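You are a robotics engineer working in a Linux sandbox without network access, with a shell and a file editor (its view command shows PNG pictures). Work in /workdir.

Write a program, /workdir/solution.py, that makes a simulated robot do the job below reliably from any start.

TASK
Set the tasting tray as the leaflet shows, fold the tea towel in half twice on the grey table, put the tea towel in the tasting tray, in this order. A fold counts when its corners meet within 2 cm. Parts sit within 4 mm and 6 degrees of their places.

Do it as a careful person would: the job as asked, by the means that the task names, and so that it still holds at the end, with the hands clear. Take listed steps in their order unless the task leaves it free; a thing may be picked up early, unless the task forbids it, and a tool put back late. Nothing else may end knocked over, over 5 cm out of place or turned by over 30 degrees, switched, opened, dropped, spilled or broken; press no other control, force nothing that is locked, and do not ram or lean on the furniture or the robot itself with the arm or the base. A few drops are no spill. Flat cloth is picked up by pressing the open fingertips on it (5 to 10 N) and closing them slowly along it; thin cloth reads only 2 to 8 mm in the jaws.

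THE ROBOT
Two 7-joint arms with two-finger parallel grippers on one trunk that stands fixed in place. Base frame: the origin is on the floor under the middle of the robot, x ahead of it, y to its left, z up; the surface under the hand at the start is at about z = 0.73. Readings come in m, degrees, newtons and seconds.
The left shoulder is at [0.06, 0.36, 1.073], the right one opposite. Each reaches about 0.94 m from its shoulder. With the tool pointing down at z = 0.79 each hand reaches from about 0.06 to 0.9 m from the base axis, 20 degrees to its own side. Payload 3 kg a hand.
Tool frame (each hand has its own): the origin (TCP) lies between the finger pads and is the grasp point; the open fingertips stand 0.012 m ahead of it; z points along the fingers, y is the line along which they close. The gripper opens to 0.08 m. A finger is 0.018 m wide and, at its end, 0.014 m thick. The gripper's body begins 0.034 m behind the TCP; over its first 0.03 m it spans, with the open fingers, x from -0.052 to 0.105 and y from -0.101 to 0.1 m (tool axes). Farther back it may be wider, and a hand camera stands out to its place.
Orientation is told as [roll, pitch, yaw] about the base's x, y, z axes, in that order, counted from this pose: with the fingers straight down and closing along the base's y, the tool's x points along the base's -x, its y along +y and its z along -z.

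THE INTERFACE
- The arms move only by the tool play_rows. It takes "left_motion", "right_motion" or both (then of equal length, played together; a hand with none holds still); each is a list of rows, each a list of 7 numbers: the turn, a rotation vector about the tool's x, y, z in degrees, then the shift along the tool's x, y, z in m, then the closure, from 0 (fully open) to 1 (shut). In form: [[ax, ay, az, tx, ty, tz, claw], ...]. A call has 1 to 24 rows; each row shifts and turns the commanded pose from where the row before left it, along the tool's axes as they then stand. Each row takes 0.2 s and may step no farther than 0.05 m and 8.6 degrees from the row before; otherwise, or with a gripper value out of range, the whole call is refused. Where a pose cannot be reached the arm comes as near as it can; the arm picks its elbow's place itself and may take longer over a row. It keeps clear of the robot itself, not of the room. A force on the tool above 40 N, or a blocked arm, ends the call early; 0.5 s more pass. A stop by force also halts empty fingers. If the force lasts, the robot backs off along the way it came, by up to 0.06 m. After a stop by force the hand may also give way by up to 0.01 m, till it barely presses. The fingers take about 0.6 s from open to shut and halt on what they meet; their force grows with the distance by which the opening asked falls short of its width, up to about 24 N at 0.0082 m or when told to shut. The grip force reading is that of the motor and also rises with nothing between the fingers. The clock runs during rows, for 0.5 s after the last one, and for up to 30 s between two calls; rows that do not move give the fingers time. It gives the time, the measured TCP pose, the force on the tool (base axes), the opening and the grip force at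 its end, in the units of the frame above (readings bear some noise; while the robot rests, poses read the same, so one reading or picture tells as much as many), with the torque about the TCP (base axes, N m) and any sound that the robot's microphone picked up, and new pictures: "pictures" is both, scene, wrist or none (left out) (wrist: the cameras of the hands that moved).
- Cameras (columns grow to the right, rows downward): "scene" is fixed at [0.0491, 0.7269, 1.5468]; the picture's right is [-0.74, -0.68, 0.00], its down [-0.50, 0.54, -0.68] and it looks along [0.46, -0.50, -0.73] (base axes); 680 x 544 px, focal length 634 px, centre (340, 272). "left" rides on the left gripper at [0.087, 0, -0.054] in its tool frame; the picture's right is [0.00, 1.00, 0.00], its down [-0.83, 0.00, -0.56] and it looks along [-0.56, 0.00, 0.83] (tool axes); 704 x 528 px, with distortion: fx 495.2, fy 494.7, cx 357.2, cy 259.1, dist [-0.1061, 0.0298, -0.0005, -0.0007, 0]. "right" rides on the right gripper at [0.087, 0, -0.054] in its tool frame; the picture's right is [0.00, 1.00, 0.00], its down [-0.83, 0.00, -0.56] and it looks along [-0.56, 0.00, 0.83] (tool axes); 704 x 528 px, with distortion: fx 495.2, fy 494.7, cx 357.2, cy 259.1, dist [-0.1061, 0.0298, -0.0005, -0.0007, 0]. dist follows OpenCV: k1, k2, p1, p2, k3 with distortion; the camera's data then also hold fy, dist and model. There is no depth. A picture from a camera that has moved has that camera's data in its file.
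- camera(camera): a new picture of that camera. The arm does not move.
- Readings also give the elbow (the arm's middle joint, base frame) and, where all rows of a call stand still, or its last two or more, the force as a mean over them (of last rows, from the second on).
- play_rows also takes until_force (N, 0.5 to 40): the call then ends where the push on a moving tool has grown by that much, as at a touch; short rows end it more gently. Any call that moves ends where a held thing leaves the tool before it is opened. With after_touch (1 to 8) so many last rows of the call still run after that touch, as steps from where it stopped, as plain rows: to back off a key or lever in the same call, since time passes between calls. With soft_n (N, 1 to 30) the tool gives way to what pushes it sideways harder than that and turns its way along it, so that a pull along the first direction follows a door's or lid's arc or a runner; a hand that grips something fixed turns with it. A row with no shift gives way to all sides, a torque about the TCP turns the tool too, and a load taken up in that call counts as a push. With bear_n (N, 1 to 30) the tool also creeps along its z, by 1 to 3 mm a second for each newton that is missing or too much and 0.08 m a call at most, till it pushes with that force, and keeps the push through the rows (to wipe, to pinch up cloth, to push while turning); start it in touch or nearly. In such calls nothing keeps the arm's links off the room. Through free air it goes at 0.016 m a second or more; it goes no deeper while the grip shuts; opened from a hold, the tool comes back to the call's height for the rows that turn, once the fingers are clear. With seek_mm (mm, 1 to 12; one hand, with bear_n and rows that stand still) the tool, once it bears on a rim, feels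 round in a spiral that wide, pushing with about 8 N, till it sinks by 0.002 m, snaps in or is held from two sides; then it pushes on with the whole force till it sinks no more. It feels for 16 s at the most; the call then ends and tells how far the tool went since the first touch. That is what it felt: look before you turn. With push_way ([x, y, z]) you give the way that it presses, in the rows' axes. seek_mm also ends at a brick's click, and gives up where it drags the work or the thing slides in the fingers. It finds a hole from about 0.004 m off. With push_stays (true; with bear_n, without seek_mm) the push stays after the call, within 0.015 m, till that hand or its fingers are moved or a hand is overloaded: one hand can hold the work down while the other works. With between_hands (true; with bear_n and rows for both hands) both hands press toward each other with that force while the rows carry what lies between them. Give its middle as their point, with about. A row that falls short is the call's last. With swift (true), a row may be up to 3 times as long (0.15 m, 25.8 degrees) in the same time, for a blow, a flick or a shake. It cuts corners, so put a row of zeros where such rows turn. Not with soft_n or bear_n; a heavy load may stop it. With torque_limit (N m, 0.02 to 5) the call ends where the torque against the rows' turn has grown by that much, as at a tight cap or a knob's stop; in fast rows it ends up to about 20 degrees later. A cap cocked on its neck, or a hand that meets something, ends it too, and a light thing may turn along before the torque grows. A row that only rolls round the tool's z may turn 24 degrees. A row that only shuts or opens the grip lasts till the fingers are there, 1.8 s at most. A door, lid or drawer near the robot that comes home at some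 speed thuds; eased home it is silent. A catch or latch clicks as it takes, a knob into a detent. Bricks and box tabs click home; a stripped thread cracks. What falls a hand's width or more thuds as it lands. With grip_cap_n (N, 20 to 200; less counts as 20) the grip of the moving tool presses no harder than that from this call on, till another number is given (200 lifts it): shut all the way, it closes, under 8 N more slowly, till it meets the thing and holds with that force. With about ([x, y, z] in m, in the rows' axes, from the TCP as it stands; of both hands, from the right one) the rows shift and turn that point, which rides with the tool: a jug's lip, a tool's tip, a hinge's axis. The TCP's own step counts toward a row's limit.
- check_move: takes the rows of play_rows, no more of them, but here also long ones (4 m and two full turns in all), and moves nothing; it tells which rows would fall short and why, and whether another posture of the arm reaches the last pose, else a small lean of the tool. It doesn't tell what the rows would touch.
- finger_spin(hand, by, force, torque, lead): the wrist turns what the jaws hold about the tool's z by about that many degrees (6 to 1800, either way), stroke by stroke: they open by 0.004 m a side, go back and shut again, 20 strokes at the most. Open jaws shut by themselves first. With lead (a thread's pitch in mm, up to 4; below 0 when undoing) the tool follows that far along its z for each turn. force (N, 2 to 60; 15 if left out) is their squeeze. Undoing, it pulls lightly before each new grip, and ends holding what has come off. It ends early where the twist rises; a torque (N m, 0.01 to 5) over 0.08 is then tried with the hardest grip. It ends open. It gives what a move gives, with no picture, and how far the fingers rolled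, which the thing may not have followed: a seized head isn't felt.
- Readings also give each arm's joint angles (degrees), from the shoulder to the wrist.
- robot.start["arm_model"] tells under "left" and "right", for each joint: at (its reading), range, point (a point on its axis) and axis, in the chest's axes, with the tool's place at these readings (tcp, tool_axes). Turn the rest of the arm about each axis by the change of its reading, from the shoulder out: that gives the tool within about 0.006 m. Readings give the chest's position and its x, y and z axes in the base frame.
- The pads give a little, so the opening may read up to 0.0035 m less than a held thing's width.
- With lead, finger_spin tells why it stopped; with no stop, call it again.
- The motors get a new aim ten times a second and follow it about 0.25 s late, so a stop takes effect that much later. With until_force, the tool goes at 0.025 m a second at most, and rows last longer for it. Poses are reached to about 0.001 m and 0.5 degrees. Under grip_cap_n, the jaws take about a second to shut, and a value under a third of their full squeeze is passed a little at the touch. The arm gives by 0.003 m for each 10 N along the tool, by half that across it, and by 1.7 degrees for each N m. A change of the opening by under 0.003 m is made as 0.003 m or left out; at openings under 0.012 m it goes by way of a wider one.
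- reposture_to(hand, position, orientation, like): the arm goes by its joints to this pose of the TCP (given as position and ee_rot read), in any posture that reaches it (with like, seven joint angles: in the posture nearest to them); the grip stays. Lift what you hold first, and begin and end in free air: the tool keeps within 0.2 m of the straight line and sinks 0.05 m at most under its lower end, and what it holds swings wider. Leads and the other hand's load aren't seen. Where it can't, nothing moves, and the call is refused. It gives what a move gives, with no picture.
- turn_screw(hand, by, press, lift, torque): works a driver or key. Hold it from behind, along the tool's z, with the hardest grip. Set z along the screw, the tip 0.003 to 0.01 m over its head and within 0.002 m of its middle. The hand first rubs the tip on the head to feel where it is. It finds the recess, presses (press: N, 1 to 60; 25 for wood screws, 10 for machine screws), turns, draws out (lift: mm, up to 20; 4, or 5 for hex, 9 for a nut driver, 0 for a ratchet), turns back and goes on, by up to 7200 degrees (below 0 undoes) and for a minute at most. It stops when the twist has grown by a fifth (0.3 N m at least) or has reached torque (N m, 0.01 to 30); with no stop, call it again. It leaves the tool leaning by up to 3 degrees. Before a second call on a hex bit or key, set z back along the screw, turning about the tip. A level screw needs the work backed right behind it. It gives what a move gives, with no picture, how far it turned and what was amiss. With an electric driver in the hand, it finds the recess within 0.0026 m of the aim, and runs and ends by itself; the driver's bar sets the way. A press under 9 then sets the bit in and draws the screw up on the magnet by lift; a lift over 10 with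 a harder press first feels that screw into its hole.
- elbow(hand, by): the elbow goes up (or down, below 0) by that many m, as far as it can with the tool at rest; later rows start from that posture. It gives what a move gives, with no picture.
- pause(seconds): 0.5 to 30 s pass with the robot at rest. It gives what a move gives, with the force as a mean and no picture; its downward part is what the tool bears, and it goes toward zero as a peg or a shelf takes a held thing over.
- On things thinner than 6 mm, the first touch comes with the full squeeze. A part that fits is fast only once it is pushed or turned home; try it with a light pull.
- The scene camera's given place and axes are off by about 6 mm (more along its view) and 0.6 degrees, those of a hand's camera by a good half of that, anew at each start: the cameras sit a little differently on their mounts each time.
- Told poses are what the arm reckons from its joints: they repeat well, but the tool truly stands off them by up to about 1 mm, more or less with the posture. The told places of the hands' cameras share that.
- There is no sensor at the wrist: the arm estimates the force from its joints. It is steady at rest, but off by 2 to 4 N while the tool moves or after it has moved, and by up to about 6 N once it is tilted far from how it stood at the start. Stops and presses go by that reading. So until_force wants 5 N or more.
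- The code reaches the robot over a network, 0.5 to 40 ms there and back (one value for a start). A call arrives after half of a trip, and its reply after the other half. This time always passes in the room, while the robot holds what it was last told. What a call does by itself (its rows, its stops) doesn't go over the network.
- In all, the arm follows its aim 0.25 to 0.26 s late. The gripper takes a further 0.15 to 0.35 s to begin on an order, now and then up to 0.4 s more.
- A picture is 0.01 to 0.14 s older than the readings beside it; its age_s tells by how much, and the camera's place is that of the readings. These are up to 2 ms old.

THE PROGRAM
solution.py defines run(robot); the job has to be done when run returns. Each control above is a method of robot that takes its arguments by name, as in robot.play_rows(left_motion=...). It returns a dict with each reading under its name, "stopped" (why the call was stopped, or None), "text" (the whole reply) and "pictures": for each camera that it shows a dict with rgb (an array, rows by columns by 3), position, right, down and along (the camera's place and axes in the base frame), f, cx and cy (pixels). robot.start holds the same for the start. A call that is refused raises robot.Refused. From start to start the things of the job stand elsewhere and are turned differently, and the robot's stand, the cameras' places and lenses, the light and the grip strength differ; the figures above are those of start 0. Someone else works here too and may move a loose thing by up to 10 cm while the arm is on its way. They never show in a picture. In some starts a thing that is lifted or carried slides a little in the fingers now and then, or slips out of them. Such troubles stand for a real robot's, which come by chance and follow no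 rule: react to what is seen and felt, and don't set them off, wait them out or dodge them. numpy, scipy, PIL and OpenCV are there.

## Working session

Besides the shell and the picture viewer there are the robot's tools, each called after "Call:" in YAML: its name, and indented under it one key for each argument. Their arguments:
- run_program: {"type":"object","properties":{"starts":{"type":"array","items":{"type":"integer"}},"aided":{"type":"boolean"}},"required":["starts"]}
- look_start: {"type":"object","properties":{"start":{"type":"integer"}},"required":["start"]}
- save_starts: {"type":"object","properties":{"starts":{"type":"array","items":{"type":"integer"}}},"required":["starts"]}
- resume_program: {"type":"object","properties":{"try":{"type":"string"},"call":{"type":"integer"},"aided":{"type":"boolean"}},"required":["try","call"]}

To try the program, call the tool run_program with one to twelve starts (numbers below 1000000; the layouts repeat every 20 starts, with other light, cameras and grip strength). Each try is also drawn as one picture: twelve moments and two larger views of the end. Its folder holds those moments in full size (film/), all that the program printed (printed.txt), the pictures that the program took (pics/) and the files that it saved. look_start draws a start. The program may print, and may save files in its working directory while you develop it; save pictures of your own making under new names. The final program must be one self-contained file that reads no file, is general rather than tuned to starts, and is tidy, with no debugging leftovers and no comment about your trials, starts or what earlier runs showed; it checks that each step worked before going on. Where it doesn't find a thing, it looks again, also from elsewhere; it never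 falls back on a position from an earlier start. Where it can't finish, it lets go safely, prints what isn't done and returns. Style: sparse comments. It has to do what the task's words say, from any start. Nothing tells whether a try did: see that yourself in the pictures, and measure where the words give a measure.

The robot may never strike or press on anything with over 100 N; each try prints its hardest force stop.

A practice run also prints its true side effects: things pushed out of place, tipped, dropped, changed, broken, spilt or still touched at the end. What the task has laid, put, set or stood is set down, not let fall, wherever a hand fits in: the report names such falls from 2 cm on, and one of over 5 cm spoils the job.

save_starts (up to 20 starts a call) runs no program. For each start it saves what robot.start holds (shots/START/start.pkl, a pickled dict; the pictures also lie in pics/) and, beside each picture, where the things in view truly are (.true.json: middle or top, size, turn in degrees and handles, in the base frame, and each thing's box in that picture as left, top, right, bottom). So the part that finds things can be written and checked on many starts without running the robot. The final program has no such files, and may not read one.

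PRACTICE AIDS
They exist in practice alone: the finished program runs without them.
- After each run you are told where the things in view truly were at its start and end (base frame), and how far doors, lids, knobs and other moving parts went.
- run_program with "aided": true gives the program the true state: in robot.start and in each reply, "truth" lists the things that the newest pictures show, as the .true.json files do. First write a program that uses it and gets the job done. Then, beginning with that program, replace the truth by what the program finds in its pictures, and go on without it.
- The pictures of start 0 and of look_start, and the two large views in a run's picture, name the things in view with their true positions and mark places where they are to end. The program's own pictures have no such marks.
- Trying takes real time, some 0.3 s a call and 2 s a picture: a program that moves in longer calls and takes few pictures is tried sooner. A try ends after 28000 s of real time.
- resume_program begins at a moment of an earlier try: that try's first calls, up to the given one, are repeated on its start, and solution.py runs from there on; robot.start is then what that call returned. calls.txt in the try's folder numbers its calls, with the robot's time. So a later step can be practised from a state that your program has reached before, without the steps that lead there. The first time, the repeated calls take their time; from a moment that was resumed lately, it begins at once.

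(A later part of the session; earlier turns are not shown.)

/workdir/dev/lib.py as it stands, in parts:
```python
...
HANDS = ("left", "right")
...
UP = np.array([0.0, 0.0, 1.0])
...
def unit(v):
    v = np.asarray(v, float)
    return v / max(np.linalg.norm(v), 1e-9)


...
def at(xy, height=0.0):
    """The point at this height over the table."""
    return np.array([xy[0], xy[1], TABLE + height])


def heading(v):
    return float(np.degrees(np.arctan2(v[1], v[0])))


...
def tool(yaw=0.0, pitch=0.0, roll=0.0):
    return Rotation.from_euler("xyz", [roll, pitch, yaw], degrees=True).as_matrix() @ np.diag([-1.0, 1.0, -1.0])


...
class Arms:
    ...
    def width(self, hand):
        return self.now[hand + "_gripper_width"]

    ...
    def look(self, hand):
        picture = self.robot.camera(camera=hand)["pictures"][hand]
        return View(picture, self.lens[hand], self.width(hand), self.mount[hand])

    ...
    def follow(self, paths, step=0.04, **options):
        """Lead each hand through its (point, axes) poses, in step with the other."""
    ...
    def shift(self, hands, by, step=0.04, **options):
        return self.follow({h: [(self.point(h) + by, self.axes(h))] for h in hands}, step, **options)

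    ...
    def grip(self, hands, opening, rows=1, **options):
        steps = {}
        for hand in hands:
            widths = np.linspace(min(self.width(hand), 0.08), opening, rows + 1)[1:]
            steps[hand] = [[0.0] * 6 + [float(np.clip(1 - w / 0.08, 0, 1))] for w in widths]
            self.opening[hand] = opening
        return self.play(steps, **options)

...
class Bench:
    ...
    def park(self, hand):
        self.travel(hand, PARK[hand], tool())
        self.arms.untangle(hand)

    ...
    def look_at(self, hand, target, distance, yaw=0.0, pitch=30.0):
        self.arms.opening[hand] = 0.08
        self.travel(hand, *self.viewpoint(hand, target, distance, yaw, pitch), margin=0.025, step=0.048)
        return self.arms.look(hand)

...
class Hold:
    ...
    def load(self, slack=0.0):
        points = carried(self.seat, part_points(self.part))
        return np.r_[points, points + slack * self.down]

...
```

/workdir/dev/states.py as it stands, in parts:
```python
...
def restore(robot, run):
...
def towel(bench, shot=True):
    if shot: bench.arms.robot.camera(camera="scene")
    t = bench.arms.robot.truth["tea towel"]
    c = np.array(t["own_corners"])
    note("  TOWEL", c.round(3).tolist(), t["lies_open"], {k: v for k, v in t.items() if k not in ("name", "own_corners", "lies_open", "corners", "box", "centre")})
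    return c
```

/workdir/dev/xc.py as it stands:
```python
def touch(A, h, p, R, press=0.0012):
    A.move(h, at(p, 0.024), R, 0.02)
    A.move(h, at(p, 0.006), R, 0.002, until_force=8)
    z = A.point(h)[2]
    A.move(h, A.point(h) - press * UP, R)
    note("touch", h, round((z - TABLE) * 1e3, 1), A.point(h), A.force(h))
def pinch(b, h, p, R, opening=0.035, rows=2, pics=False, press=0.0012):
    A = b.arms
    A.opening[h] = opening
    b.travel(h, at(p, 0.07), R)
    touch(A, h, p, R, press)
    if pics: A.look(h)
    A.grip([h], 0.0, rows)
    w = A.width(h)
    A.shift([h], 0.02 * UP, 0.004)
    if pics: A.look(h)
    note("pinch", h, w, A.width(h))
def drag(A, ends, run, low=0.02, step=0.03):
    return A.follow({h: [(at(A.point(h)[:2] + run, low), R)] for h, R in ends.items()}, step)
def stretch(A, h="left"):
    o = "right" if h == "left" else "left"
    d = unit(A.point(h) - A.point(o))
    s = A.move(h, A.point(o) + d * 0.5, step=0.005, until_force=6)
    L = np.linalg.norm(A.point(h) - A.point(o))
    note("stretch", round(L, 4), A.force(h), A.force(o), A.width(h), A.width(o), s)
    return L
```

```bash
cd /workdir; cat src/40_tray.py; cat dev/show.sh dev/load.py dev/pics.py dev/mont.py; ls runs | tail -30
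```

```text
# ---------------------------------------------------------------- setting the tray

SEARCH = [np.zeros(2)] + [r * way(a) for r, first in ((0.0016, 0), (0.003, 30)) for a in range(first, 360, 60)]


def part_points(part):
    return outline([(h, part.radius) for h in (0, part.height / 2, part.height)], count=12)[0]


def grasp_pose(part, foot, yaw, lean):
    """The tool's pose with its pads on the upper end of the part."""
    axes = tool(yaw, lean)
    height = part.tips + 0.012 * np.cos(np.radians(lean)) + 0.008 * abs(np.sin(np.radians(lean)))
    middle = min(height - 0.003, (part.tips + part.height) / 2)
    return foot + UP * middle + axes[:, 2] * (height - middle) / axes[2, 2], axes


class Hold:
    """Where a part sits in the fingers. Its edges, as seen right after gripping, tell if it slides or swings."""

    def __init__(self, part, hand, view, foot):
        self.part, self.hand = part, hand
        self.points, self.tangents = outline(part.face + part.sides, heading(view.place - foot), 55, 60)
        self.down = -view.hand[2, :3]
        self.seat = np.linalg.inv(view.hand) @ frame(foot, np.eye(3))
        self.seat[1, 3] = 0
        nudges = [frame([x, y, 0], np.eye(3)) @ self.seat for x, y in block((-0.003, 0.003), (-0.003, 0.003), (0, 0), 0.0004)[:, :2]]
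        sharpness = self.profiles(view, nudges)[..., 4:9].max(-1).mean(-1)
        self.seat[1, 3] = nudges[sharpness.argmax()][1, 3]
        self.first, self.slide = self.seat, 0.0
        self.edges = self.profiles(view, [self.seat])[0]
        self.edges -= self.edges.mean(-1, keepdims=True)

    def profiles(self, view, seats):
        """For each seat and each circle of the part, the mean edge strength across it."""
        poses = view.hand @ np.array(seats)
        uv, ahead = (view.project(p @ poses[:, :3, :3].transpose(0, 2, 1) + poses[:, None, :3, 3])
                     for p in (self.points, self.points + 0.0005 * self.tangents))
        normal = (ahead - uv)[..., ::-1] * [1, -1] / (np.linalg.norm(ahead - uv, axis=-1, keepdims=True) + 1e-9)
        across = sample(view.log, uv[:, :, None] + normal[:, :, None] * np.linspace(-8.5, 8.5, 14)[:, None])
        slope = np.linalg.norm(np.diff(across, axis=2), axis=-1)
        return (slope / (slope + 0.06)).reshape(len(seats), len(self.part.face + self.part.sides), -1, 13).mean(2)

    def moved(self, slide, swing):
        return frame(slide * self.down, Rotation.from_euler("y", swing, degrees=True).as_matrix()) @ self.first

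    def best(self, view, slides, swings, circles):
        trials = [(slide, swing) for slide in slides for swing in swings]
        now, then = self.profiles(view, [self.moved(*t) for t in trials])[:, :circles], self.edges[:circles]
        now -= now.mean(-1, keepdims=True)
        power = (then ** 2).sum()
        match = (now * then).sum((1, 2)) / np.sqrt(power * np.maximum((now ** 2).sum((1, 2)), 0.5 * power))
        return float(match.max()), trials[match.argmax()]

    def update(self, view):
        """Follow a slide by the upper circles, as the foot may be hidden; returns whether the part hangs straight."""
        upper = sum(height > 0.005 for height, _ in self.part.face + self.part.sides)
        still = self.best(view, self.slide + np.array([-0.0003, 0, 0.0003]), [0], upper)[0]
        slid, (slide, _) = self.best(view, np.arange(-0.01, 0.02, 0.0003), [0], upper)
        note("   hold", round(still, 2), round(slid, 2), round(slide * 1e3, 1))
        if max(still, slid) < 0.6:
            swung, motion = self.best(view, np.arange(-0.003, 0.012, 0.0006), np.arange(-30, 30.1, 1.2), None)
            note("   swung", round(swung, 2), round(motion[0] * 1e3, 1), round(motion[1], 1))
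            if swung > 0.8:
                self.seat = self.moved(*motion)
                return abs(motion[1]) < 3
        if slid > still + 0.15:
            self.slide = slide
        self.seat = self.moved(self.slide, 0)
        return max(still, slid) > 0.4

    def load(self, slack=0.0):
        points = carried(self.seat, part_points(self.part))
        return np.r_[points, points + slack * self.down]

    def pose_for(self, foot, yaw):
        """The tool's pose that stands the part upright on this point."""
        upright = self.seat[:3, :3].T
        axes = spin(yaw - heading(upright[:, 1]) + 90) @ upright
        return foot - axes @ self.seat[:3, 3], axes

    def mask(self, view):
        corners = view.project(carried(view.hand, self.load() * 1.05), True)
        cv2.fillConvexPoly(view.free, cv2.convexHull(corners.astype(np.int32)), 0)


class TraySetter:
    def __init__(self, bench):
        self.bench, self.arms = bench, bench.arms
        self.hold = None

    def goal(self, part):
        return at(self.bench.tray.pocket(part.pocket), part.seat)

    def survey(self, wanted):
        """Look over the table until the wanted part is found."""
        bench = self.bench
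        spots = [(0.12, 0.27), (0.08, 0.33), (0.14, 0.05), (0.1, 0.48), (0.0, 0.2), (0.22, 0.25), (0.1, -0.15)]
        views = []
        bench.loose.pop(wanted, None)
        for k, spot in enumerate(spots):
            views.append(bench.look_at("right", at(bench.tray.spot(*spot)), 0.5, 12 * (k % 2), 30 - 18 * (k % 2)))
            bench.note_borders(views[-1])
            self.note_parts(views)
            missing = [p for p in LEAFLET_ORDER if bench.foot_of(p) is None]
            if bench.leaflet and wanted not in missing and (not missing or k >= 3):
                return
        if wanted not in bench.loose:
            raise Trouble(f"the {wanted.name} was not found")

    def note_parts(self, views):
        bench = self.bench
        grid = Grid(bench.tray.row - [0.2, 0.3], bench.tray.row + [0.42, 0.7], 0.001)
        taken = [bench.foot_of(p) for p in bench.seated]
        found = {}
        for part in LEAFLET_ORDER:
            if part in bench.seated:
                continue
            for score, xy in spot_part(views[-1], part, grid, count=4):
                if score > (0.55 if part.colour in (is_grey, is_green) else 0.3) and all(dist(xy, t) > 0.028 for t in taken):
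                    if part.colour is is_grey and CUP not in bench.seated:
                        score = self.agreement(views, part, xy)
                    found[part] = max(found.get(part, (0.35, None)), (score, xy), key=lambda f: f[0])
        bench.loose.update({part: at(xy) for part, (_, xy) in found.items() if xy is not None})
        note("  parts", {p.name: (round(s, 2), None if xy is None else xy.round(3).tolist()) for p, (s, xy) in found.items()})

    @staticmethod
    def agreement(views, part, xy):
        """Cup and basket have the same rim. It coincides between views only at its true height, and the cup's is white."""
        feet = [(view, fit_part(view, part, at(xy))) for view in views if view.sees(at(xy, part.height))]
        feet = [(view, foot) for view, foot in feet if foot is not None and dist(foot, xy) < 0.02]
        if len(feet) < 2 or (min(whiteness(view, part, foot) for view, foot in feet) > 0.27) != (part is CUP):
            return 0.0
        return float(ramp(np.median([dist(foot, xy) for _, foot in feet[:-1]]), 0.006, 0.001))

    def inspect(self, part, foot):
        """Where the part stands near this place, seen aslant and from above, and whether it stands level."""
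        views = [self.bench.look_at("right", foot + UP * part.height, 0.19, 0, pitch) for pitch in (0, 34)]
        foot = locate(views, part, foot)
        note("  inspect", part.name, None if foot is None else (((foot - self.goal(part)) * 1e3).round(1), [round(fit_level(v, part.face, foot)[1], 2) for v in views]), self.arms.robot.truth[TRUE[part.name]]["tilt"])
        return foot, foot is not None and fit_level(views[0], part.face, foot, give=0.003)[1] > 0.72

    def stance(self, hand, part, foot, lean, width, without):
        """The best turn of the hand at this place: (cost, yaw)."""
        body, options = hand_points(width), []
        for yaw in range(-100, 101, 10):
            point, axes = grasp_pose(part, foot, yaw, lean)
            gap = self.bench.room(body @ axes.T + point, without)
            effort = max(strain(hand, point, axes), strain(hand, point + 0.07 * UP, axes))
            options.append((ramp(gap, 0.016, 0.004) + 10 * ramp(gap, 0.004, -0.02) + effort ** 2
                            + 10 * ramp(effort, 0.85, 1.2) + abs(yaw) / 300, yaw))
        return min(options)

    def plan(self, hand, part, goal):
        """(cost, lean, yaw to take it, yaw to put it down); the lean stays, so the part stays upright."""
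        foot, options = self.bench.loose[part], []
        stack = [part, part.under, part.under and part.under.under]
        for lean in (0, 10, -10, 18, -18, 26):
            take = self.stance(hand, part, foot, lean, min(part.grip + 0.022, 0.08), stack if foot[2] > TABLE + 0.02 else [part])
            put = self.stance(hand, part, goal, lean, part.grip + 0.012, stack)
            options.append((take[0] + put[0] + abs(lean) / 40, lean, take[1], put[1]))
        return min(options)

    def take(self, hand, part, lean, yaw):
        bench, arms = self.bench, self.arms
        arms.opening[hand] = min(part.grip + 0.022, 0.08)
        place = bench.loose[part]
        point, axes = grasp_pose(part, place, yaw, lean)
        bench.travel(hand, point + 0.075 * UP, axes, margin=0.02)
        view = arms.look(hand)
        foot = fit_part(view, part, place)
        if foot is None or dist(foot, place) > 0.012:
            raise Trouble(f"the {part.name} is not where it was")
        if part is CUP and whiteness(view, part, foot) < 0.2:
            raise Trouble("this is not the cup")
        point = grasp_pose(part, foot, yaw, lean)[0]
        stopped = arms.move(hand, np.r_[point[:2], foot[2] + part.height + 0.022], axes, 0.025)
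        score, xy = spot_part(arms.look(hand), part, Grid.around(foot, 0.04, 0.0007), foot[2] - TABLE, 1)[0]
        if stopped or score < 0.15 or dist(xy, foot) > 0.005:
            raise Trouble(f"the {part.name} has moved")
        if arms.move(hand, point, axes, 0.005, until_force=12) or arms.settle(hand, point, axes):
            raise Trouble(f"the fingers met something at the {part.name}")
        arms.grip([hand], 0.0)
        hold = Hold(part, hand, arms.look(hand), foot)
        note("  grip", arms.width(hand), (hold.seat[:3, 3] * 1e3).round(1))
        if abs(arms.width(hand) - part.grip) > 0.004:
            raise Trouble(f"the {part.name} is not well in the fingers")
        del bench.loose[part]
        self.hold = hold

    def holding(self):
        return self.hold and abs(self.arms.width(self.hold.hand) - self.hold.part.grip) < 0.005

    def check(self, straight=True):
        if not self.holding():
            raise Trouble(f"the {self.hold.part.name} slipped out")
        view = self.arms.look(self.hold.hand)
        if not self.hold.update(view) and straight:
            raise Trouble(f"the {self.hold.part.name} has turned in the fingers")
        self.hold.mask(view)
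        return view

    def carry(self, foot, yaw):
        hold = self.hold
        self.bench.travel(hold.hand, *hold.pose_for(foot, yaw), hold.load(0.008), margin=0.006, step=0.03)

    def sight(self, view, part):
        """The middle of the opening that the part goes into."""
        tray = self.bench.tray
        if part.under:
            foot = fit_part(view, part.under, self.goal(part.under))
        else:
            radius = POCKETS[part.pocket][1]
            grid = Grid.around(tray.pocket(part.pocket), radius + 0.016, 0.0007)
            rgb, valid = view.chart(grid, DECK)
            (score, index), = peaks(ring_score(edge_field(np.log(rgb + 8), valid, 0.8), [radius], grid.cell), 1, 1)
            foot, share = fit_level(view, [(DECK, radius)], at(grid.xy(index)))
            foot = foot if score > 0.25 and share > 0.5 else None
        if foot is None:
            raise Trouble(f"the place for the {part.name} was not seen")
        note("  sight", ((foot[:2] - tray.pocket(part.pocket)) * 1e3).round(1))
        tray.row = tray.row + foot[:2] - tray.pocket(part.pocket)
        return foot[:2]

    def insert(self, xy, yaw):
        """Try the aim, then a ring round it, until the part sinks in."""
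        arms, hold = self.arms, self.hold
        part, hand = hold.part, hold.hand
        self.bench.travel(hand, *hold.pose_for(at(xy, part.entry + 0.014), yaw), hold.load(), margin=0.002, step=0.025)
        for offset in SEARCH:
            self.check()
            above, axes = hold.pose_for(at(xy + offset, part.entry + 0.003), yaw)
            if arms.settle(hand, above, axes, 0.01):
                break
            free = arms.force(hand)[2]
            arms.move(hand, above - 0.007 * UP, axes, 0.0025)
            note("  probe", (offset * 1e3).round(1), round((above[2] - arms.point(hand)[2] - 0.003) * 1e3, 1), arms.force(hand))
            if above[2] - arms.point(hand)[2] > 0.0053 and arms.force(hand)[2] - free < 7:
                home = np.r_[arms.point(hand)[:2], above[2] - 0.003 - part.entry + part.seat]
                if arms.point(hand)[2] > home[2] + 0.008:
                    arms.move(hand, home + 0.004 * UP, axes, 0.005, until_force=12)
                arms.move(hand, home, axes, 0.002, until_force=9)
                note("  home", round((arms.point(hand)[2] - home[2]) * 1e3, 1), arms.force(hand))
                slide = hold.slide
                self.check(straight=False)
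                if arms.point(hand)[2] - (hold.slide - slide) < home[2] + min(0.009, part.entry - part.seat - 0.002):
                    return
            arms.move(hand, np.r_[arms.point(hand)[:2], above[2] + 0.002], axes, 0.008)
        raise Trouble(f"the {part.name} does not go in")

    def release(self):
        hand, self.hold = self.hold.hand, None
        self.arms.grip([hand], min(self.arms.width(hand) + 0.012, 0.08))
        self.arms.shift([hand], 0.05 * UP, 0.02)

    def free_spot(self, hand):
        """Bare table beside the tray, in easy reach."""
        bench = self.bench
        spots = [at(bench.tray.spot(ahead, left)) for ahead in np.arange(0, 0.25, 0.03) for left in np.arange(0.17, 0.34, 0.03)]
        return max(spots, key=lambda p: min(bench.room(p[None]), 0.07)
                   - 0.05 * max(strain(h, p + 0.06 * UP, tool()) for h in {hand, "right"}))

    def put_down(self, spot, yaw):
        hold = self.hold
        self.arms.shift([hold.hand], 0.015 * UP, 0.015)
        self.carry(spot + 0.016 * UP, yaw)
        self.check(straight=False)
        self.arms.move(hold.hand, *hold.pose_for(spot + 0.006 * UP, yaw), step=0.003, until_force=9)
        self.arms.move(hold.hand, *hold.pose_for(spot - 0.002 * UP, yaw), step=0.003, until_force=9)
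        self.bench.loose[hold.part] = spot
        self.release()

    def set_part(self, part):
        bench = self.bench
        cost, lean, take_yaw, put_yaw = self.plan("right", part, self.goal(part))
        note(" plan", part.name, round(cost, 2), lean, take_yaw, put_yaw)
        if cost > 3:
            spot = self.free_spot("left")
            other = self.plan("left", part, spot)
            if other[0] < cost - 1:
                bench.park("right")
                self.take("left", part, *other[1:3])
                self.put_down(spot, other[3])
                bench.park("left")
                return
        self.take("right", part, lean, take_yaw)
        aside = way(put_yaw) * (2 * part.radius - 0.005)
        self.arms.shift(["right"], 0.016 * UP, 0.008)
        self.carry(at(self.goal(part)[:2] + aside, max(part.entry + 0.018, WALL + 0.016)), put_yaw)
        self.insert(self.sight(self.check(), part), put_yaw)
        self.release()
        bench.loose[part] = self.goal(part)

    def recover(self):
        """Set down what is held, get the hands clear and find the tray again."""
        bench, arms = self.bench, self.arms
        if self.holding():
            hand = self.hold.hand
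            try:
                self.put_down(self.free_spot(hand), heading(arms.axes(hand)[:, 1]) - 90)
            except Trouble:
                if self.holding():
                    raise
        if self.hold:
            point, goal = arms.point(self.hold.hand), self.goal(self.hold.part)
            bench.loose[self.hold.part], self.hold = goal if dist(point, goal) < 0.03 else at(point), None
        for hand in HANDS:
            if arms.point(hand)[2] < TABLE + 0.16:
                arms.grip([hand], min(arms.width(hand) + 0.012, 0.08))
                arms.shift([hand], 0.08 * UP, 0.02)
        bench.park("left")
        bench.find_tray()

    def find(self, part):
        """Bring the part's place up to date; returns whether it sits where it belongs."""
        bench = self.bench
        for surveyed in (False, True):
            if part in bench.loose and bench.tray.gap(bench.loose[part]) < 0:
                foot, level = self.inspect(part, bench.loose[part])
                if foot is not None:
                    bench.loose[part] = foot
                    return level and dist(foot, self.goal(part)) < 0.006 and abs(foot[2] - self.goal(part)[2]) < 0.004
            if not surveyed:
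                self.survey(part)
        return False

    def recheck(self):
        """Whatever no longer shows in its place counts as loose again."""
        bench = self.bench
        view = bench.find_tray()
        for part in (CUP_LID, TIMER, CADDY_LID):
            foot = fit_part(view, part, self.goal(part))
            if foot is None or dist(foot, self.goal(part)) > 0.005:
                bench.seated.remove(part)
                bench.loose[part] = self.goal(part)

    def run(self):
        bench = self.bench
        for rechecks in range(3):
            for part in LEAFLET_ORDER:
                for _ in range(8):
                    try:
                        if part in bench.seated:
                            break
                        if self.find(part):
                            del bench.loose[part]
                            bench.seated.append(part)
                        else:
                            self.set_part(part)
                    except Trouble as trouble:
                        note("TROUBLE", trouble, self.arms.robot.truth.get(TRUE[part.name]))
                        self.recover()
                if part not in bench.seated:
                    raise Trouble(f"the {part.name} could not be set")
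            if rechecks < 2:
                self.recheck()
            if not bench.loose:
                return


#!/bin/bash
# show.sh [run] [cols] [scale] : newest run's log and pictures
cd /workdir; r=${1:-$(ls runs | tail -n 1)}; grep -v mount runs/$r/log.txt | cut -c1-200; python3 dev/pics.py $r ${4:-1} 9999 ${2:-4} ${3:-0.5}
import sys,os,re,json,cv2,numpy as np
sys.path.insert(0,'/workdir/dev')
from lib import *
from mont import mont
np.set_printoptions(precision=1,suppress=True,linewidth=220)
def nums(s): return np.array([float(x) for x in s.replace(',',' ').split()])
class Shot:
    def view(s):
        j=json.load(open(s.file[:-4]+'.json')); j['rgb']=cv2.imread(s.file)[...,::-1]
        v=View(j,s.lens,s.w,s.mount); v.tcp=v.hand[:3,3]; v.axes=v.hand[:3,:3]; return v
def load(run):
    d=f'/workdir/runs/{run}'
    fs=[f for f in sorted(os.listdir(d+'/pics'),key=lambda f:int(f.split('_')[0])) if f.endswith('.png') and not f.startswith('000')]
    mount={h:np.zeros(6) for h in HANDS}
    log=open(d+'/log.txt').read().splitlines()
    for l in log:
        m=re.search(r'mount (\w+) \[([^]]*)\]',l)
        if m: mount[m[1]]=nums(m[2])*1e-3
    last={}; out={}
    import pickle
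    k=int(run.split('start')[1])
    if os.path.exists(d+'/lens.pkl'): lens=pickle.load(open(d+'/lens.pkl','rb'))
    else:
        class R: start=pickle.load(open(f'/workdir/shots/{k}/start.pkl','rb'))
        lens=Arms(R).lens
    for l in open(d+'/trace.txt'):
        for m in re.finditer(r'([LR])\[\d+ \[[^]]*\] c[\d.]+\] p\[([^]]*)\] r\[([^]]*)\] f\[[^]]*\] w([\d.]+)',l):
            last['left' if m[1]=='L' else 'right']=(nums(m[2]),nums(m[3]),float(m[4]))
        m=re.match(r"#(\d+) [\d.]+ camera \{'camera': '(\w+)'",l)
        if m:
            s=Shot(); s.file=f'{d}/pics/{fs.pop(0)}'; s.hand=m[2]
            if m[2] in last:
                s.p,s.r,s.w=last[m[2]]; s.mount=mount[m[2]]; s.lens=lens[m[2]]; out[int(m[1])]=s
    return out,log
import sys,os,cv2
sys.path.insert(0,'/workdir/dev')
from mont import mont
run,a,b=sys.argv[1],int(sys.argv[2]),int(sys.argv[3])
cols=int(sys.argv[4]) if len(sys.argv)>4 else 4
sc=float(sys.argv[5]) if len(sys.argv)>5 else 0.5
d=f'/workdir/runs/{run}/pics'
fs=[f for f in sorted(os.listdir(d),key=lambda f:int(f.split('_')[0])) if f.endswith('.png') and a<=int(f.split('_')[0])<=b]
mont([cv2.imread(f'{d}/{f}') for f in fs],'/workdir/view/a.png',cols,sc,[f[:-4] for f in fs])
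print(len(fs))
import sys, cv2, numpy as np
def mont(files, out, cols=3, scale=1.0, labels=None):
    ims=[cv2.imread(f) if isinstance(f,str) else f for f in files]
    ims=[cv2.resize(i,None,fx=scale,fy=scale,interpolation=cv2.INTER_AREA if scale<1 else cv2.INTER_CUBIC) for i in ims]
    h=max(i.shape[0] for i in ims); w=max(i.shape[1] for i in ims)
    rows=(len(ims)+cols-1)//cols
    M=np.zeros((rows*h,cols*w,3),np.uint8)
    for k,i in enumerate(ims):
        r,c=divmod(k,cols); M[r*h:r*h+i.shape[0],c*w:c*w+i.shape[1]]=i
        lab=labels[k] if labels else (files[k][-32:] if isinstance(files[k],str) else str(k))
        cv2.putText(M,str(lab),(c*w+3,r*h+14),0,0.45,(0,255,255),1)
    cv2.imwrite(out,M)
if __name__=='__main__':
    mont(sys.argv[4:],sys.argv[1],int(sys.argv[2]),float(sys.argv[3]))
010_start16
010_start17
010_start19
010_start2
010_start5
010_start6
010_start7
010_start8
011_start0
011_start14
011_start15
011_start17
011_start2
011_start7
012_start1
012_start10
012_start13
012_start14
012_start3
012_start8
013_start10
014_start10
015_start10
016_start10
017_start10
018_start10
019_start10
020_start10
021_start10
022_start10
```

```bash
cd /workdir; cat runs/017_start10/log.txt | cut -c1-220; ls runs/017_start10 runs/017_start10/pics; cat runs/022_start10/log.txt | cut -c1-220; dev/show.sh 017_start10 4 0.5 >/dev/null; cp view/a.png view/b.png;  dev/show.sh 022_start10 4 0.5 > /dev/null
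```

```text
   2    0 #2 mount left [-0.1 -1.9 -6.2 -0.1  3.5  3.2]
   2    0 #2 mount right [ 1.5 -2.3  1.1  0.1 -1.8 -1.1]
   2    0 #3   TOWEL [[0.465, 0.155, 0.731], [0.557, 0.153, 0.731], [0.699, 0.324, 0.731], [0.644, 0.186, 0.731]] 0.2 {'top_z': 0.792}
   9  247 #7 touch left 13.9 [0.4765 0.1591 0.744 ] [-1.3 -0.4  3.3]
  25  259 #9 pinch left 0.0059 0.0024
  38  267 #13   TOWEL [[0.555, -0.138, 1.224], [0.461, -0.156, 0.981], [0.582, -0.216, 0.731], [0.588, -0.123, 0.815]] 0.08 {'top_z': 1.224}
  49  272 #15   TOWEL [[0.56, 0.423, 0.781], [0.493, 0.266, 0.731], [0.587, -0.1, 0.731], [0.61, 0.072, 0.731]] 0.43 {'top_z': 0.781}
  61  281 #21 touch right 13.8 [ 0.586  -0.086   0.7436] [-1.4 -0.8  2.1]
  68  285 #25 pinch right 0.0021 0.0021
  77  290 #28   TOWEL [[0.725, 0.32, 0.988], [0.731, 0.198, 0.741], [0.724, -0.155, 0.985], [0.741, -0.016, 0.734]] 0.22 {'top_z': 0.988}
  84  293 #30   TOWEL [[0.415, 0.32, 0.748], [0.645, 0.193, 0.743], [0.415, -0.154, 0.746], [0.659, -0.02, 0.731]] 0.5 {'top_z': 0.771}
  93  299 #35   TOWEL [[0.401, 0.32, 0.753], [0.645, 0.191, 0.743], [0.415, -0.154, 0.746], [0.659, -0.02, 0.731]] 0.51 {'top_z': 0.771}
 106  308 #39 touch left 14.4 [0.6296 0.1866 0.744 ] [-1.5  0.3  1.9]
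 114  313 #43 pinch left 0.0 0.0
 132  326 #47 stretch 0.4994 [-0.6  0.4 -1.2] [-1.  -0.7 -0.3] 0.0 0.0021 None
 133  326 #48   TOWEL [[0.441, 0.174, 0.75], [0.67, 0.021, 0.743], [0.554, -0.084, 1.086], [0.552, -0.089, 0.822]] 0.23 {'top_z': 1.088}
runs/017_start10:
calls.txt
film
film.png
lens.pkl
log.txt
pics
printed.txt
solution.py
trace.txt

runs/017_start10/pics:
240_left.json
240_left.png
241_right.json
241_right.png
242_scene.json
242_scene.png
253_scene.json
253_scene.png
255_scene.json
255_scene.png
257_right.json
257_right.png
262_right.json
262_right.png
265_right.json
265_right.png
269_scene.json
269_scene.png
271_scene.json
271_scene.png
275_left.json
275_left.png
276_scene.json
276_scene.png
281_left.json
281_left.png
284_left.json
284_left.png
290_scene.json
290_scene.png
   2    0 #2 mount left [-0.1 -1.9 -6.2 -0.1  3.5  3.2]
   2    0 #2 mount right [ 1.5 -2.3  1.1  0.1 -1.8 -1.1]
   2    0 #3   TOWEL [[0.401, 0.32, 0.753], [0.645, 0.191, 0.743], [0.415, -0.154, 0.746], [0.659, -0.02, 0.731]] 0.51 {'top_z': 0.771}
  10  305 #7 touch left 14.3 [0.6254 0.1815 0.7441] [ 1.1 -1.   3.2]
  23  314 #11 pinch left 0.0035 0.0032
  32  320 #14 stretch 0.3987 [-1.6 -2.8 -0.3] [-1.7  3.6  0.8] 0.0035 0.0021 stopped in row 8 (left hand): the force on the tool changed by as much as was asked; the commanded pose now lies on the row's line, as far alon
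  33  320 #15   TOWEL [[0.505, 0.32, 0.846], [0.572, 0.298, 1.08], [0.553, -0.111, 1.086], [0.58, 0.146, 0.956]] 0.16 {'top_z': 1.095}
  37  323 #18   TOWEL [[0.699, 0.328, 0.785], [0.743, 0.292, 1.02], [0.722, -0.112, 1.025], [0.757, 0.143, 0.897]] 0.15 {'top_z': 1.032}
  45  327 #20   TOWEL [[0.603, 0.34, 0.733], [0.413, 0.291, 0.736], [0.393, -0.112, 0.743], [0.534, 0.137, 0.731]] 0.4 {'top_z': 0.756}
  52  335 #26   TOWEL [[0.601, 0.341, 0.734], [0.404, 0.292, 0.751], [0.399, -0.115, 0.731], [0.534, 0.138, 0.731]] 0.41 {'top_z': 0.756}
```

View /workdir/view/b.png

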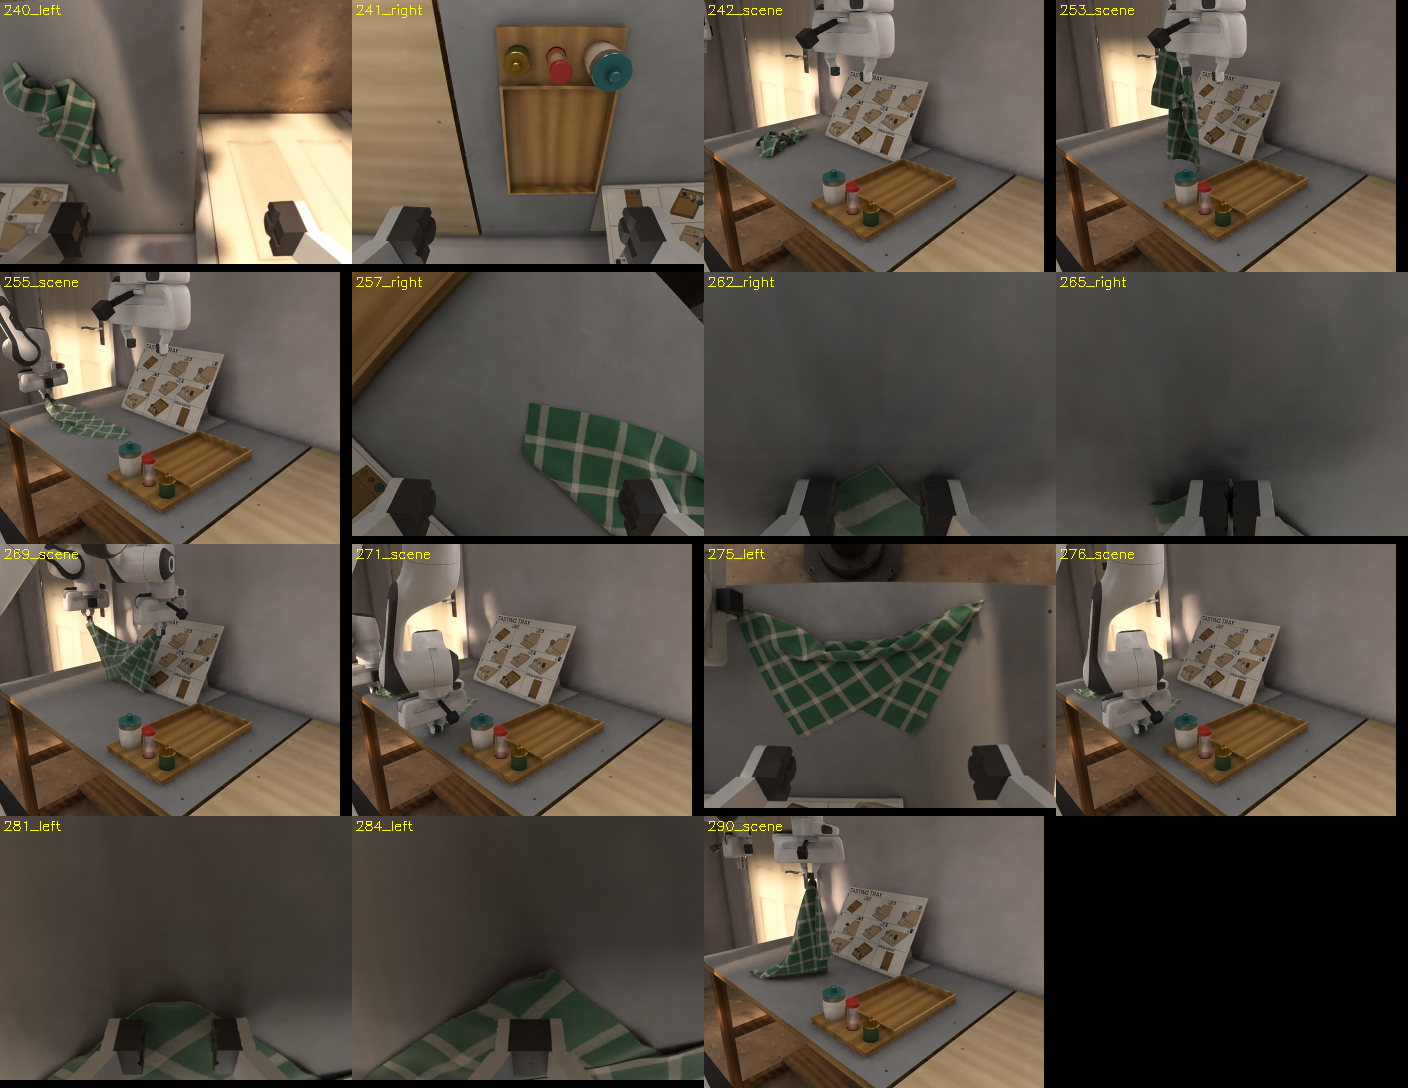

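View /workdir/view/a.png

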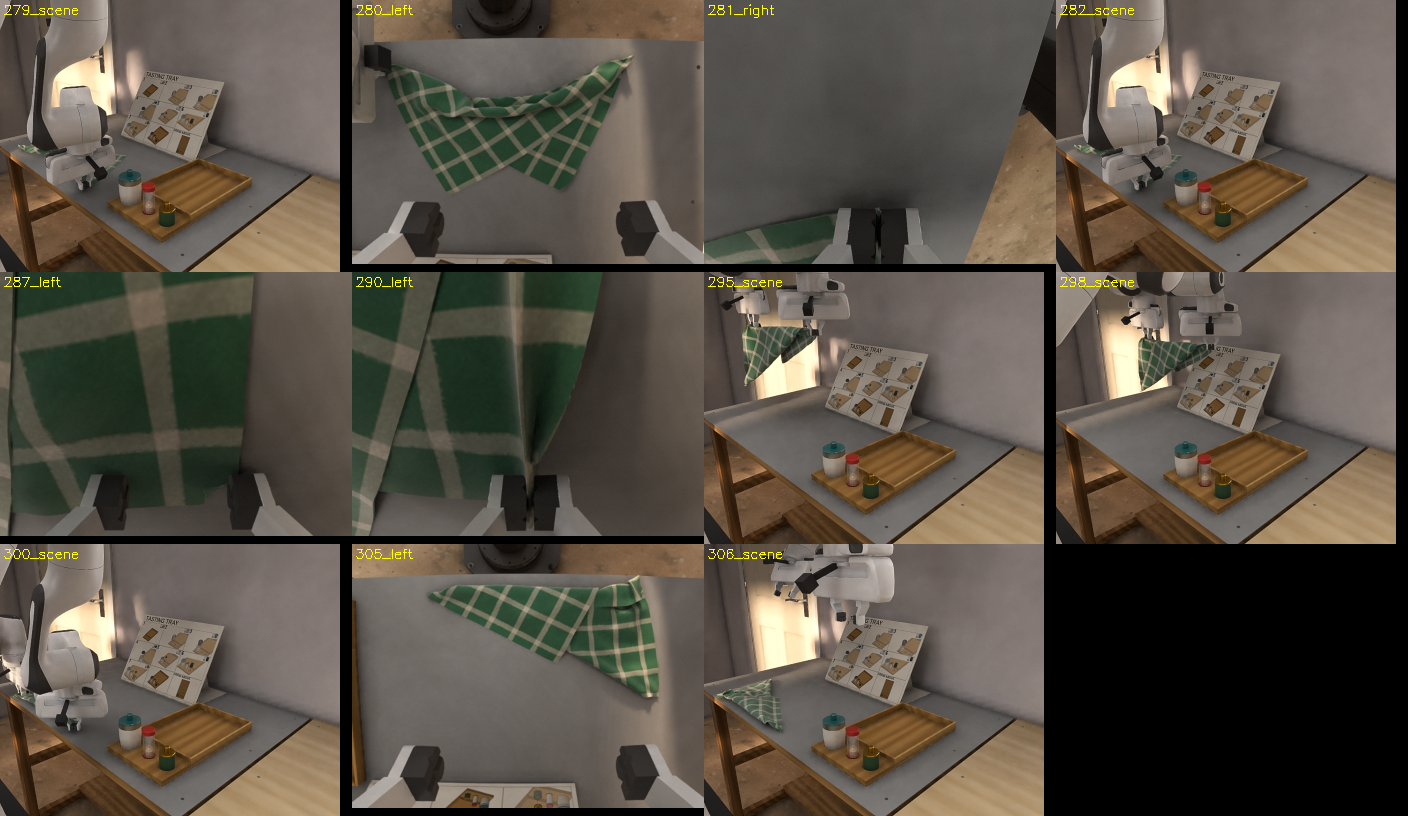

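```bash
cd /workdir; sed -n '232,244p' runs/017_start10/calls.txt | cut -c1-200; sed -n '28,36p' runs/017_start10/trace.txt | cut -c1-260; cat dev/ed.py; python3 -c "
import json
t=json.load(open('shots/10/pics/000_left.true.json')) if __import__('os').path.exists('shots/10/pics/000_left.true.json') else None
print([x for x in (t if isinstance(t,list) else t.get('things',[])) if 'towel' in x['name']])"
```

```text
232 287.9 s play_rows
233 289.8 s play_rows
234 289.9 s camera
235 293.2 s play_rows
236 293.3 s camera
237 294.6 s play_rows
238 295.7 s play_rows
239 298.8 s play_rows
240 298.8 s camera
241 298.9 s camera
242 303.6 s play_rows
243 304.8 s play_rows
244 306.9 s play_rows
#28 289.8 camera {'camera': 'scene'} 
#29 293.2 play_rows L[14 [   0.2 -309.8  240.2] c1.00] p[0.4147 0.3097 0.75  ] r[ -0.1  -0.1 -90. ] f[-1.3  1.5  1. ] w0.0024 g33 R[14 [ -0.2 310.  239.8] c1.00] p[ 0.4145 -0.1397  0.7509] r[ 0.   0.2 89.9] f[-0.8 -0.5  0.6] w0.0021 g33 {} 
#30 293.2 camera {'camera': 'scene'} 
#31 294.6 play_rows L[1 [0. 0. 0.] c0.50] p[0.415  0.3098 0.7501] r[  0.2   0.3 -90. ] f[-1.9  1.6  0. ] w0.0406 g0 {} 
#32 295.7 play_rows L[2 [  0.4   0.3 -80. ] c0.50] p[0.4149 0.3103 0.8294] r[  0.3   0.3 -89.9] f[ 0.   0.5 -0.6] w0.0406 g0 {} 
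#33 298.8 play_rows L[12 [-131.8  -30.  -293.1] c0.00] p[0.5512 0.1347 1.0905] r[ 0.  30.1  0. ] f[-1.2  0.4  1.1] w0.0801 g0 {} 
#34 298.8 camera {'camera': 'left'} 
#35 298.8 camera {'camera': 'scene'} 
#36 303.6 play_rows L[21 [-47.3 101.  258.4] c0.62] p[0.6286 0.1847 0.7987] r[   0.2    0.  -166. ] f[-0.6 -0.3 -0.2] w0.0304 g0 {} 
def sub(f,a,b):
    s=open(f).read(); assert s.count(a)>=1,(f,a); open(f,'w').write(s.replace(a,b,1))
def cut(f,a,b,new):
    s=open(f).read(); i=s.index(a); j=len(s) if b is None else s.index(b,i); open(f,'w').write(s[:i]+new+s[j:])
H='/workdir/src/00_head.py'; V='/workdir/src/10_view.py'; T='/workdir/src/40_tray.py'; A='/workdir/src/30_arms.py'; P='/workdir/src/20_parts.py'
C='/workdir/src/50_cloth.py'; W='/workdir/src/60_towel.py'
[{'name': 'tea towel', 'centre': [0.586, 0.219, 0.749], 'corners': [[0.499, 0.252, 0.735], [0.489, 0.123, 0.739], [0.716, 0.216, 0.74], [0.699, 0.324, 0.731]], 'top_z': 0.792, 'own_corners': [[0.465, 0.155, 0.731], [0.557, 0.153, 0.731], [0.699, 0.324, 0.731], [0.644, 0.186, 0.731]], 'lies_open': 0.2, 'box': [296, -24, 530, 212]}]
```

```bash
cd /workdir
cat > dev/x1.py <<'E'
def run(robot):
    b = restore(robot, "012_start10"); A = b.arms
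    c = towel(b); near = b.near_edge[0]; yc = b.tray.row[1] + 0.33; xm = near + 0.2
    ym = yc + 0.08
    A.grip(["right"], 0.04); A.shift(["right"], 0.06 * UP, 0.02)
    k = 3
    e, f = unit((c[0] - c[k]) * [1, 1, 0]), unit((c[2] - c[k]) * [1, 1, 0])
    pinch(b, "right", c[k] + 0.013 * e + 0.018 * f, tool(heading(e)), 0.045, pics=True, press=0.0022)
    if A.width("right") < 0.001: return
    A.shift(HANDS, 0.1 * UP)
    ends = {"left": tool(-90), "right": tool(90)}
    A.follow({"left": [(at((xm, ym + 0.19), 0.36), ends["left"])], "right": [(at((xm, ym - 0.19), 0.36), ends["right"])]}, 0.03)
    L = stretch(A); towel(b); A.look("left"); A.look("right")
    A.shift(["left"], np.array([0, -0.008, 0]))
    A.shift(HANDS, np.array([0.16, 0, -0.06]), 0.03); towel(b)
    drag(A, ends, [-0.32, 0], 0.017); c = towel(b); A.look("left"); A.look("right")
    A.grip(HANDS, 0.04); A.shift(HANDS, 0.08 * UP, 0.02); b.park("right")
    b.look_at("left", at((xm - 0.01, ym + 0.0)), 0.47); c = towel(b)
E
./mk dev/dbg.py dev/states.py dev/xc.py dev/x1.py
```

```text
(no output)
```

Call:
resume_program:
  try: "017_start10"
  call: 236
  aided: true

```text
start 10: the program ran to its end; ended at 334 s after 32 calls; force stops 0; side effects: none; picture: runs/023_start10/film.png
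truly, at the start (base frame, m): tasting cup middle [0.517, -0.201, 0.763], turned 97.0 degrees; infuser basket middle [0.658, -0.103, 0.757], turned 104.0 degrees; cup lid middle [0.678, -0.198, 0.743], turned -150.0 degrees; sand timer middle [0.733, -0.061, 0.772], turned 48.0 degrees; leaf caddy middle [0.437, 0.041, 0.753], turned 37.0 degrees; caddy lid middle [0.521, -0.041, 0.742], turned -85.0 degrees; tea towel middle [0.586, 0.219, 0.749], its own corners [[0.465, 0.155, 0.731], [0.557, 0.153, 0.731], [0.699, 0.324, 0.731], [0.644, 0.186, 0.731]], 20% lying open; grey table top [0.68, -0.035, 0.73], turned -90.0 degrees; tasting tray top [0.643, -0.365, 0.736], turned -90.0 degrees; tasting tray middle [0.595, -0.365, 0.744], turned -90.0 degrees; tasting tray leaflet middle [0.874, -0.035, 0.863], turned -90.0 degrees
truly, at the end (base frame, m): tasting cup middle [0.458, -0.3, 0.769], turned 136.0 degrees; infuser basket middle [0.459, -0.299, 0.787], turned 114.0 degrees; cup lid middle [0.46, -0.299, 0.821], turned -150.0 degrees; sand timer middle [0.459, -0.373, 0.778], turned -32.0 degrees; leaf caddy middle [0.459, -0.437, 0.759], turned -14.0 degrees; caddy lid middle [0.458, -0.437, 0.787], turned -15.0 degrees; tea towel middle [0.519, 0.062, 0.732], its own corners [[0.373, 0.278, 0.736], [0.645, 0.274, 0.743], [0.671, -0.16, 0.737], [0.39, -0.157, 0.745]], 93% lying open; grey table top [0.68, -0.035, 0.73], turned -90.0 degrees; tasting tray top [0.643, -0.365, 0.736], turned -90.0 degrees; tasting tray middle [0.595, -0.365, 0.744], turned -90.0 degrees
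```

```bash
cd /workdir; dev/show.sh "" 4 0.5 3
```

```text
  79    0 #3   TOWEL [[0.415, 0.32, 0.749], [0.645, 0.193, 0.743], [0.415, -0.154, 0.746], [0.659, -0.02, 0.731]] 0.5 {'top_z': 0.771}
  91  302 #9 touch right 13.8 [ 0.6358 -0.0181  0.7436] [-1.4  0.4  4.8]
  97  306 #13 pinch right 0.0024 0.0024
 108  313 #16 stretch 0.4204 [-1.5 -3.8  0.2] [-2.2  3.8  0.1] 0.0024 0.0024 stopped in row 11 (left hand): the force on the tool changed by as much as was asked; the commanded pose now lies on the ro
 108  313 #17   TOWEL [[0.563, 0.288, 1.089], [0.56, 0.271, 0.825], [0.57, -0.156, 0.81], [0.564, -0.156, 1.081]] 0.08 {'top_z': 1.093}
 115  316 #22   TOWEL [[0.723, 0.28, 1.029], [0.722, 0.268, 0.765], [0.726, -0.162, 0.751], [0.724, -0.157, 1.022]] 0.09 {'top_z': 1.034}
 122  320 #24   TOWEL [[0.403, 0.28, 0.745], [0.645, 0.275, 0.743], [0.671, -0.16, 0.737], [0.404, -0.157, 0.736]] 0.88 {'top_z': 0.748}
 134  334 #32   TOWEL [[0.373, 0.278, 0.736], [0.645, 0.274, 0.743], [0.671, -0.16, 0.737], [0.39, -0.157, 0.745]] 0.93 {'top_z': 0.746}
15
```

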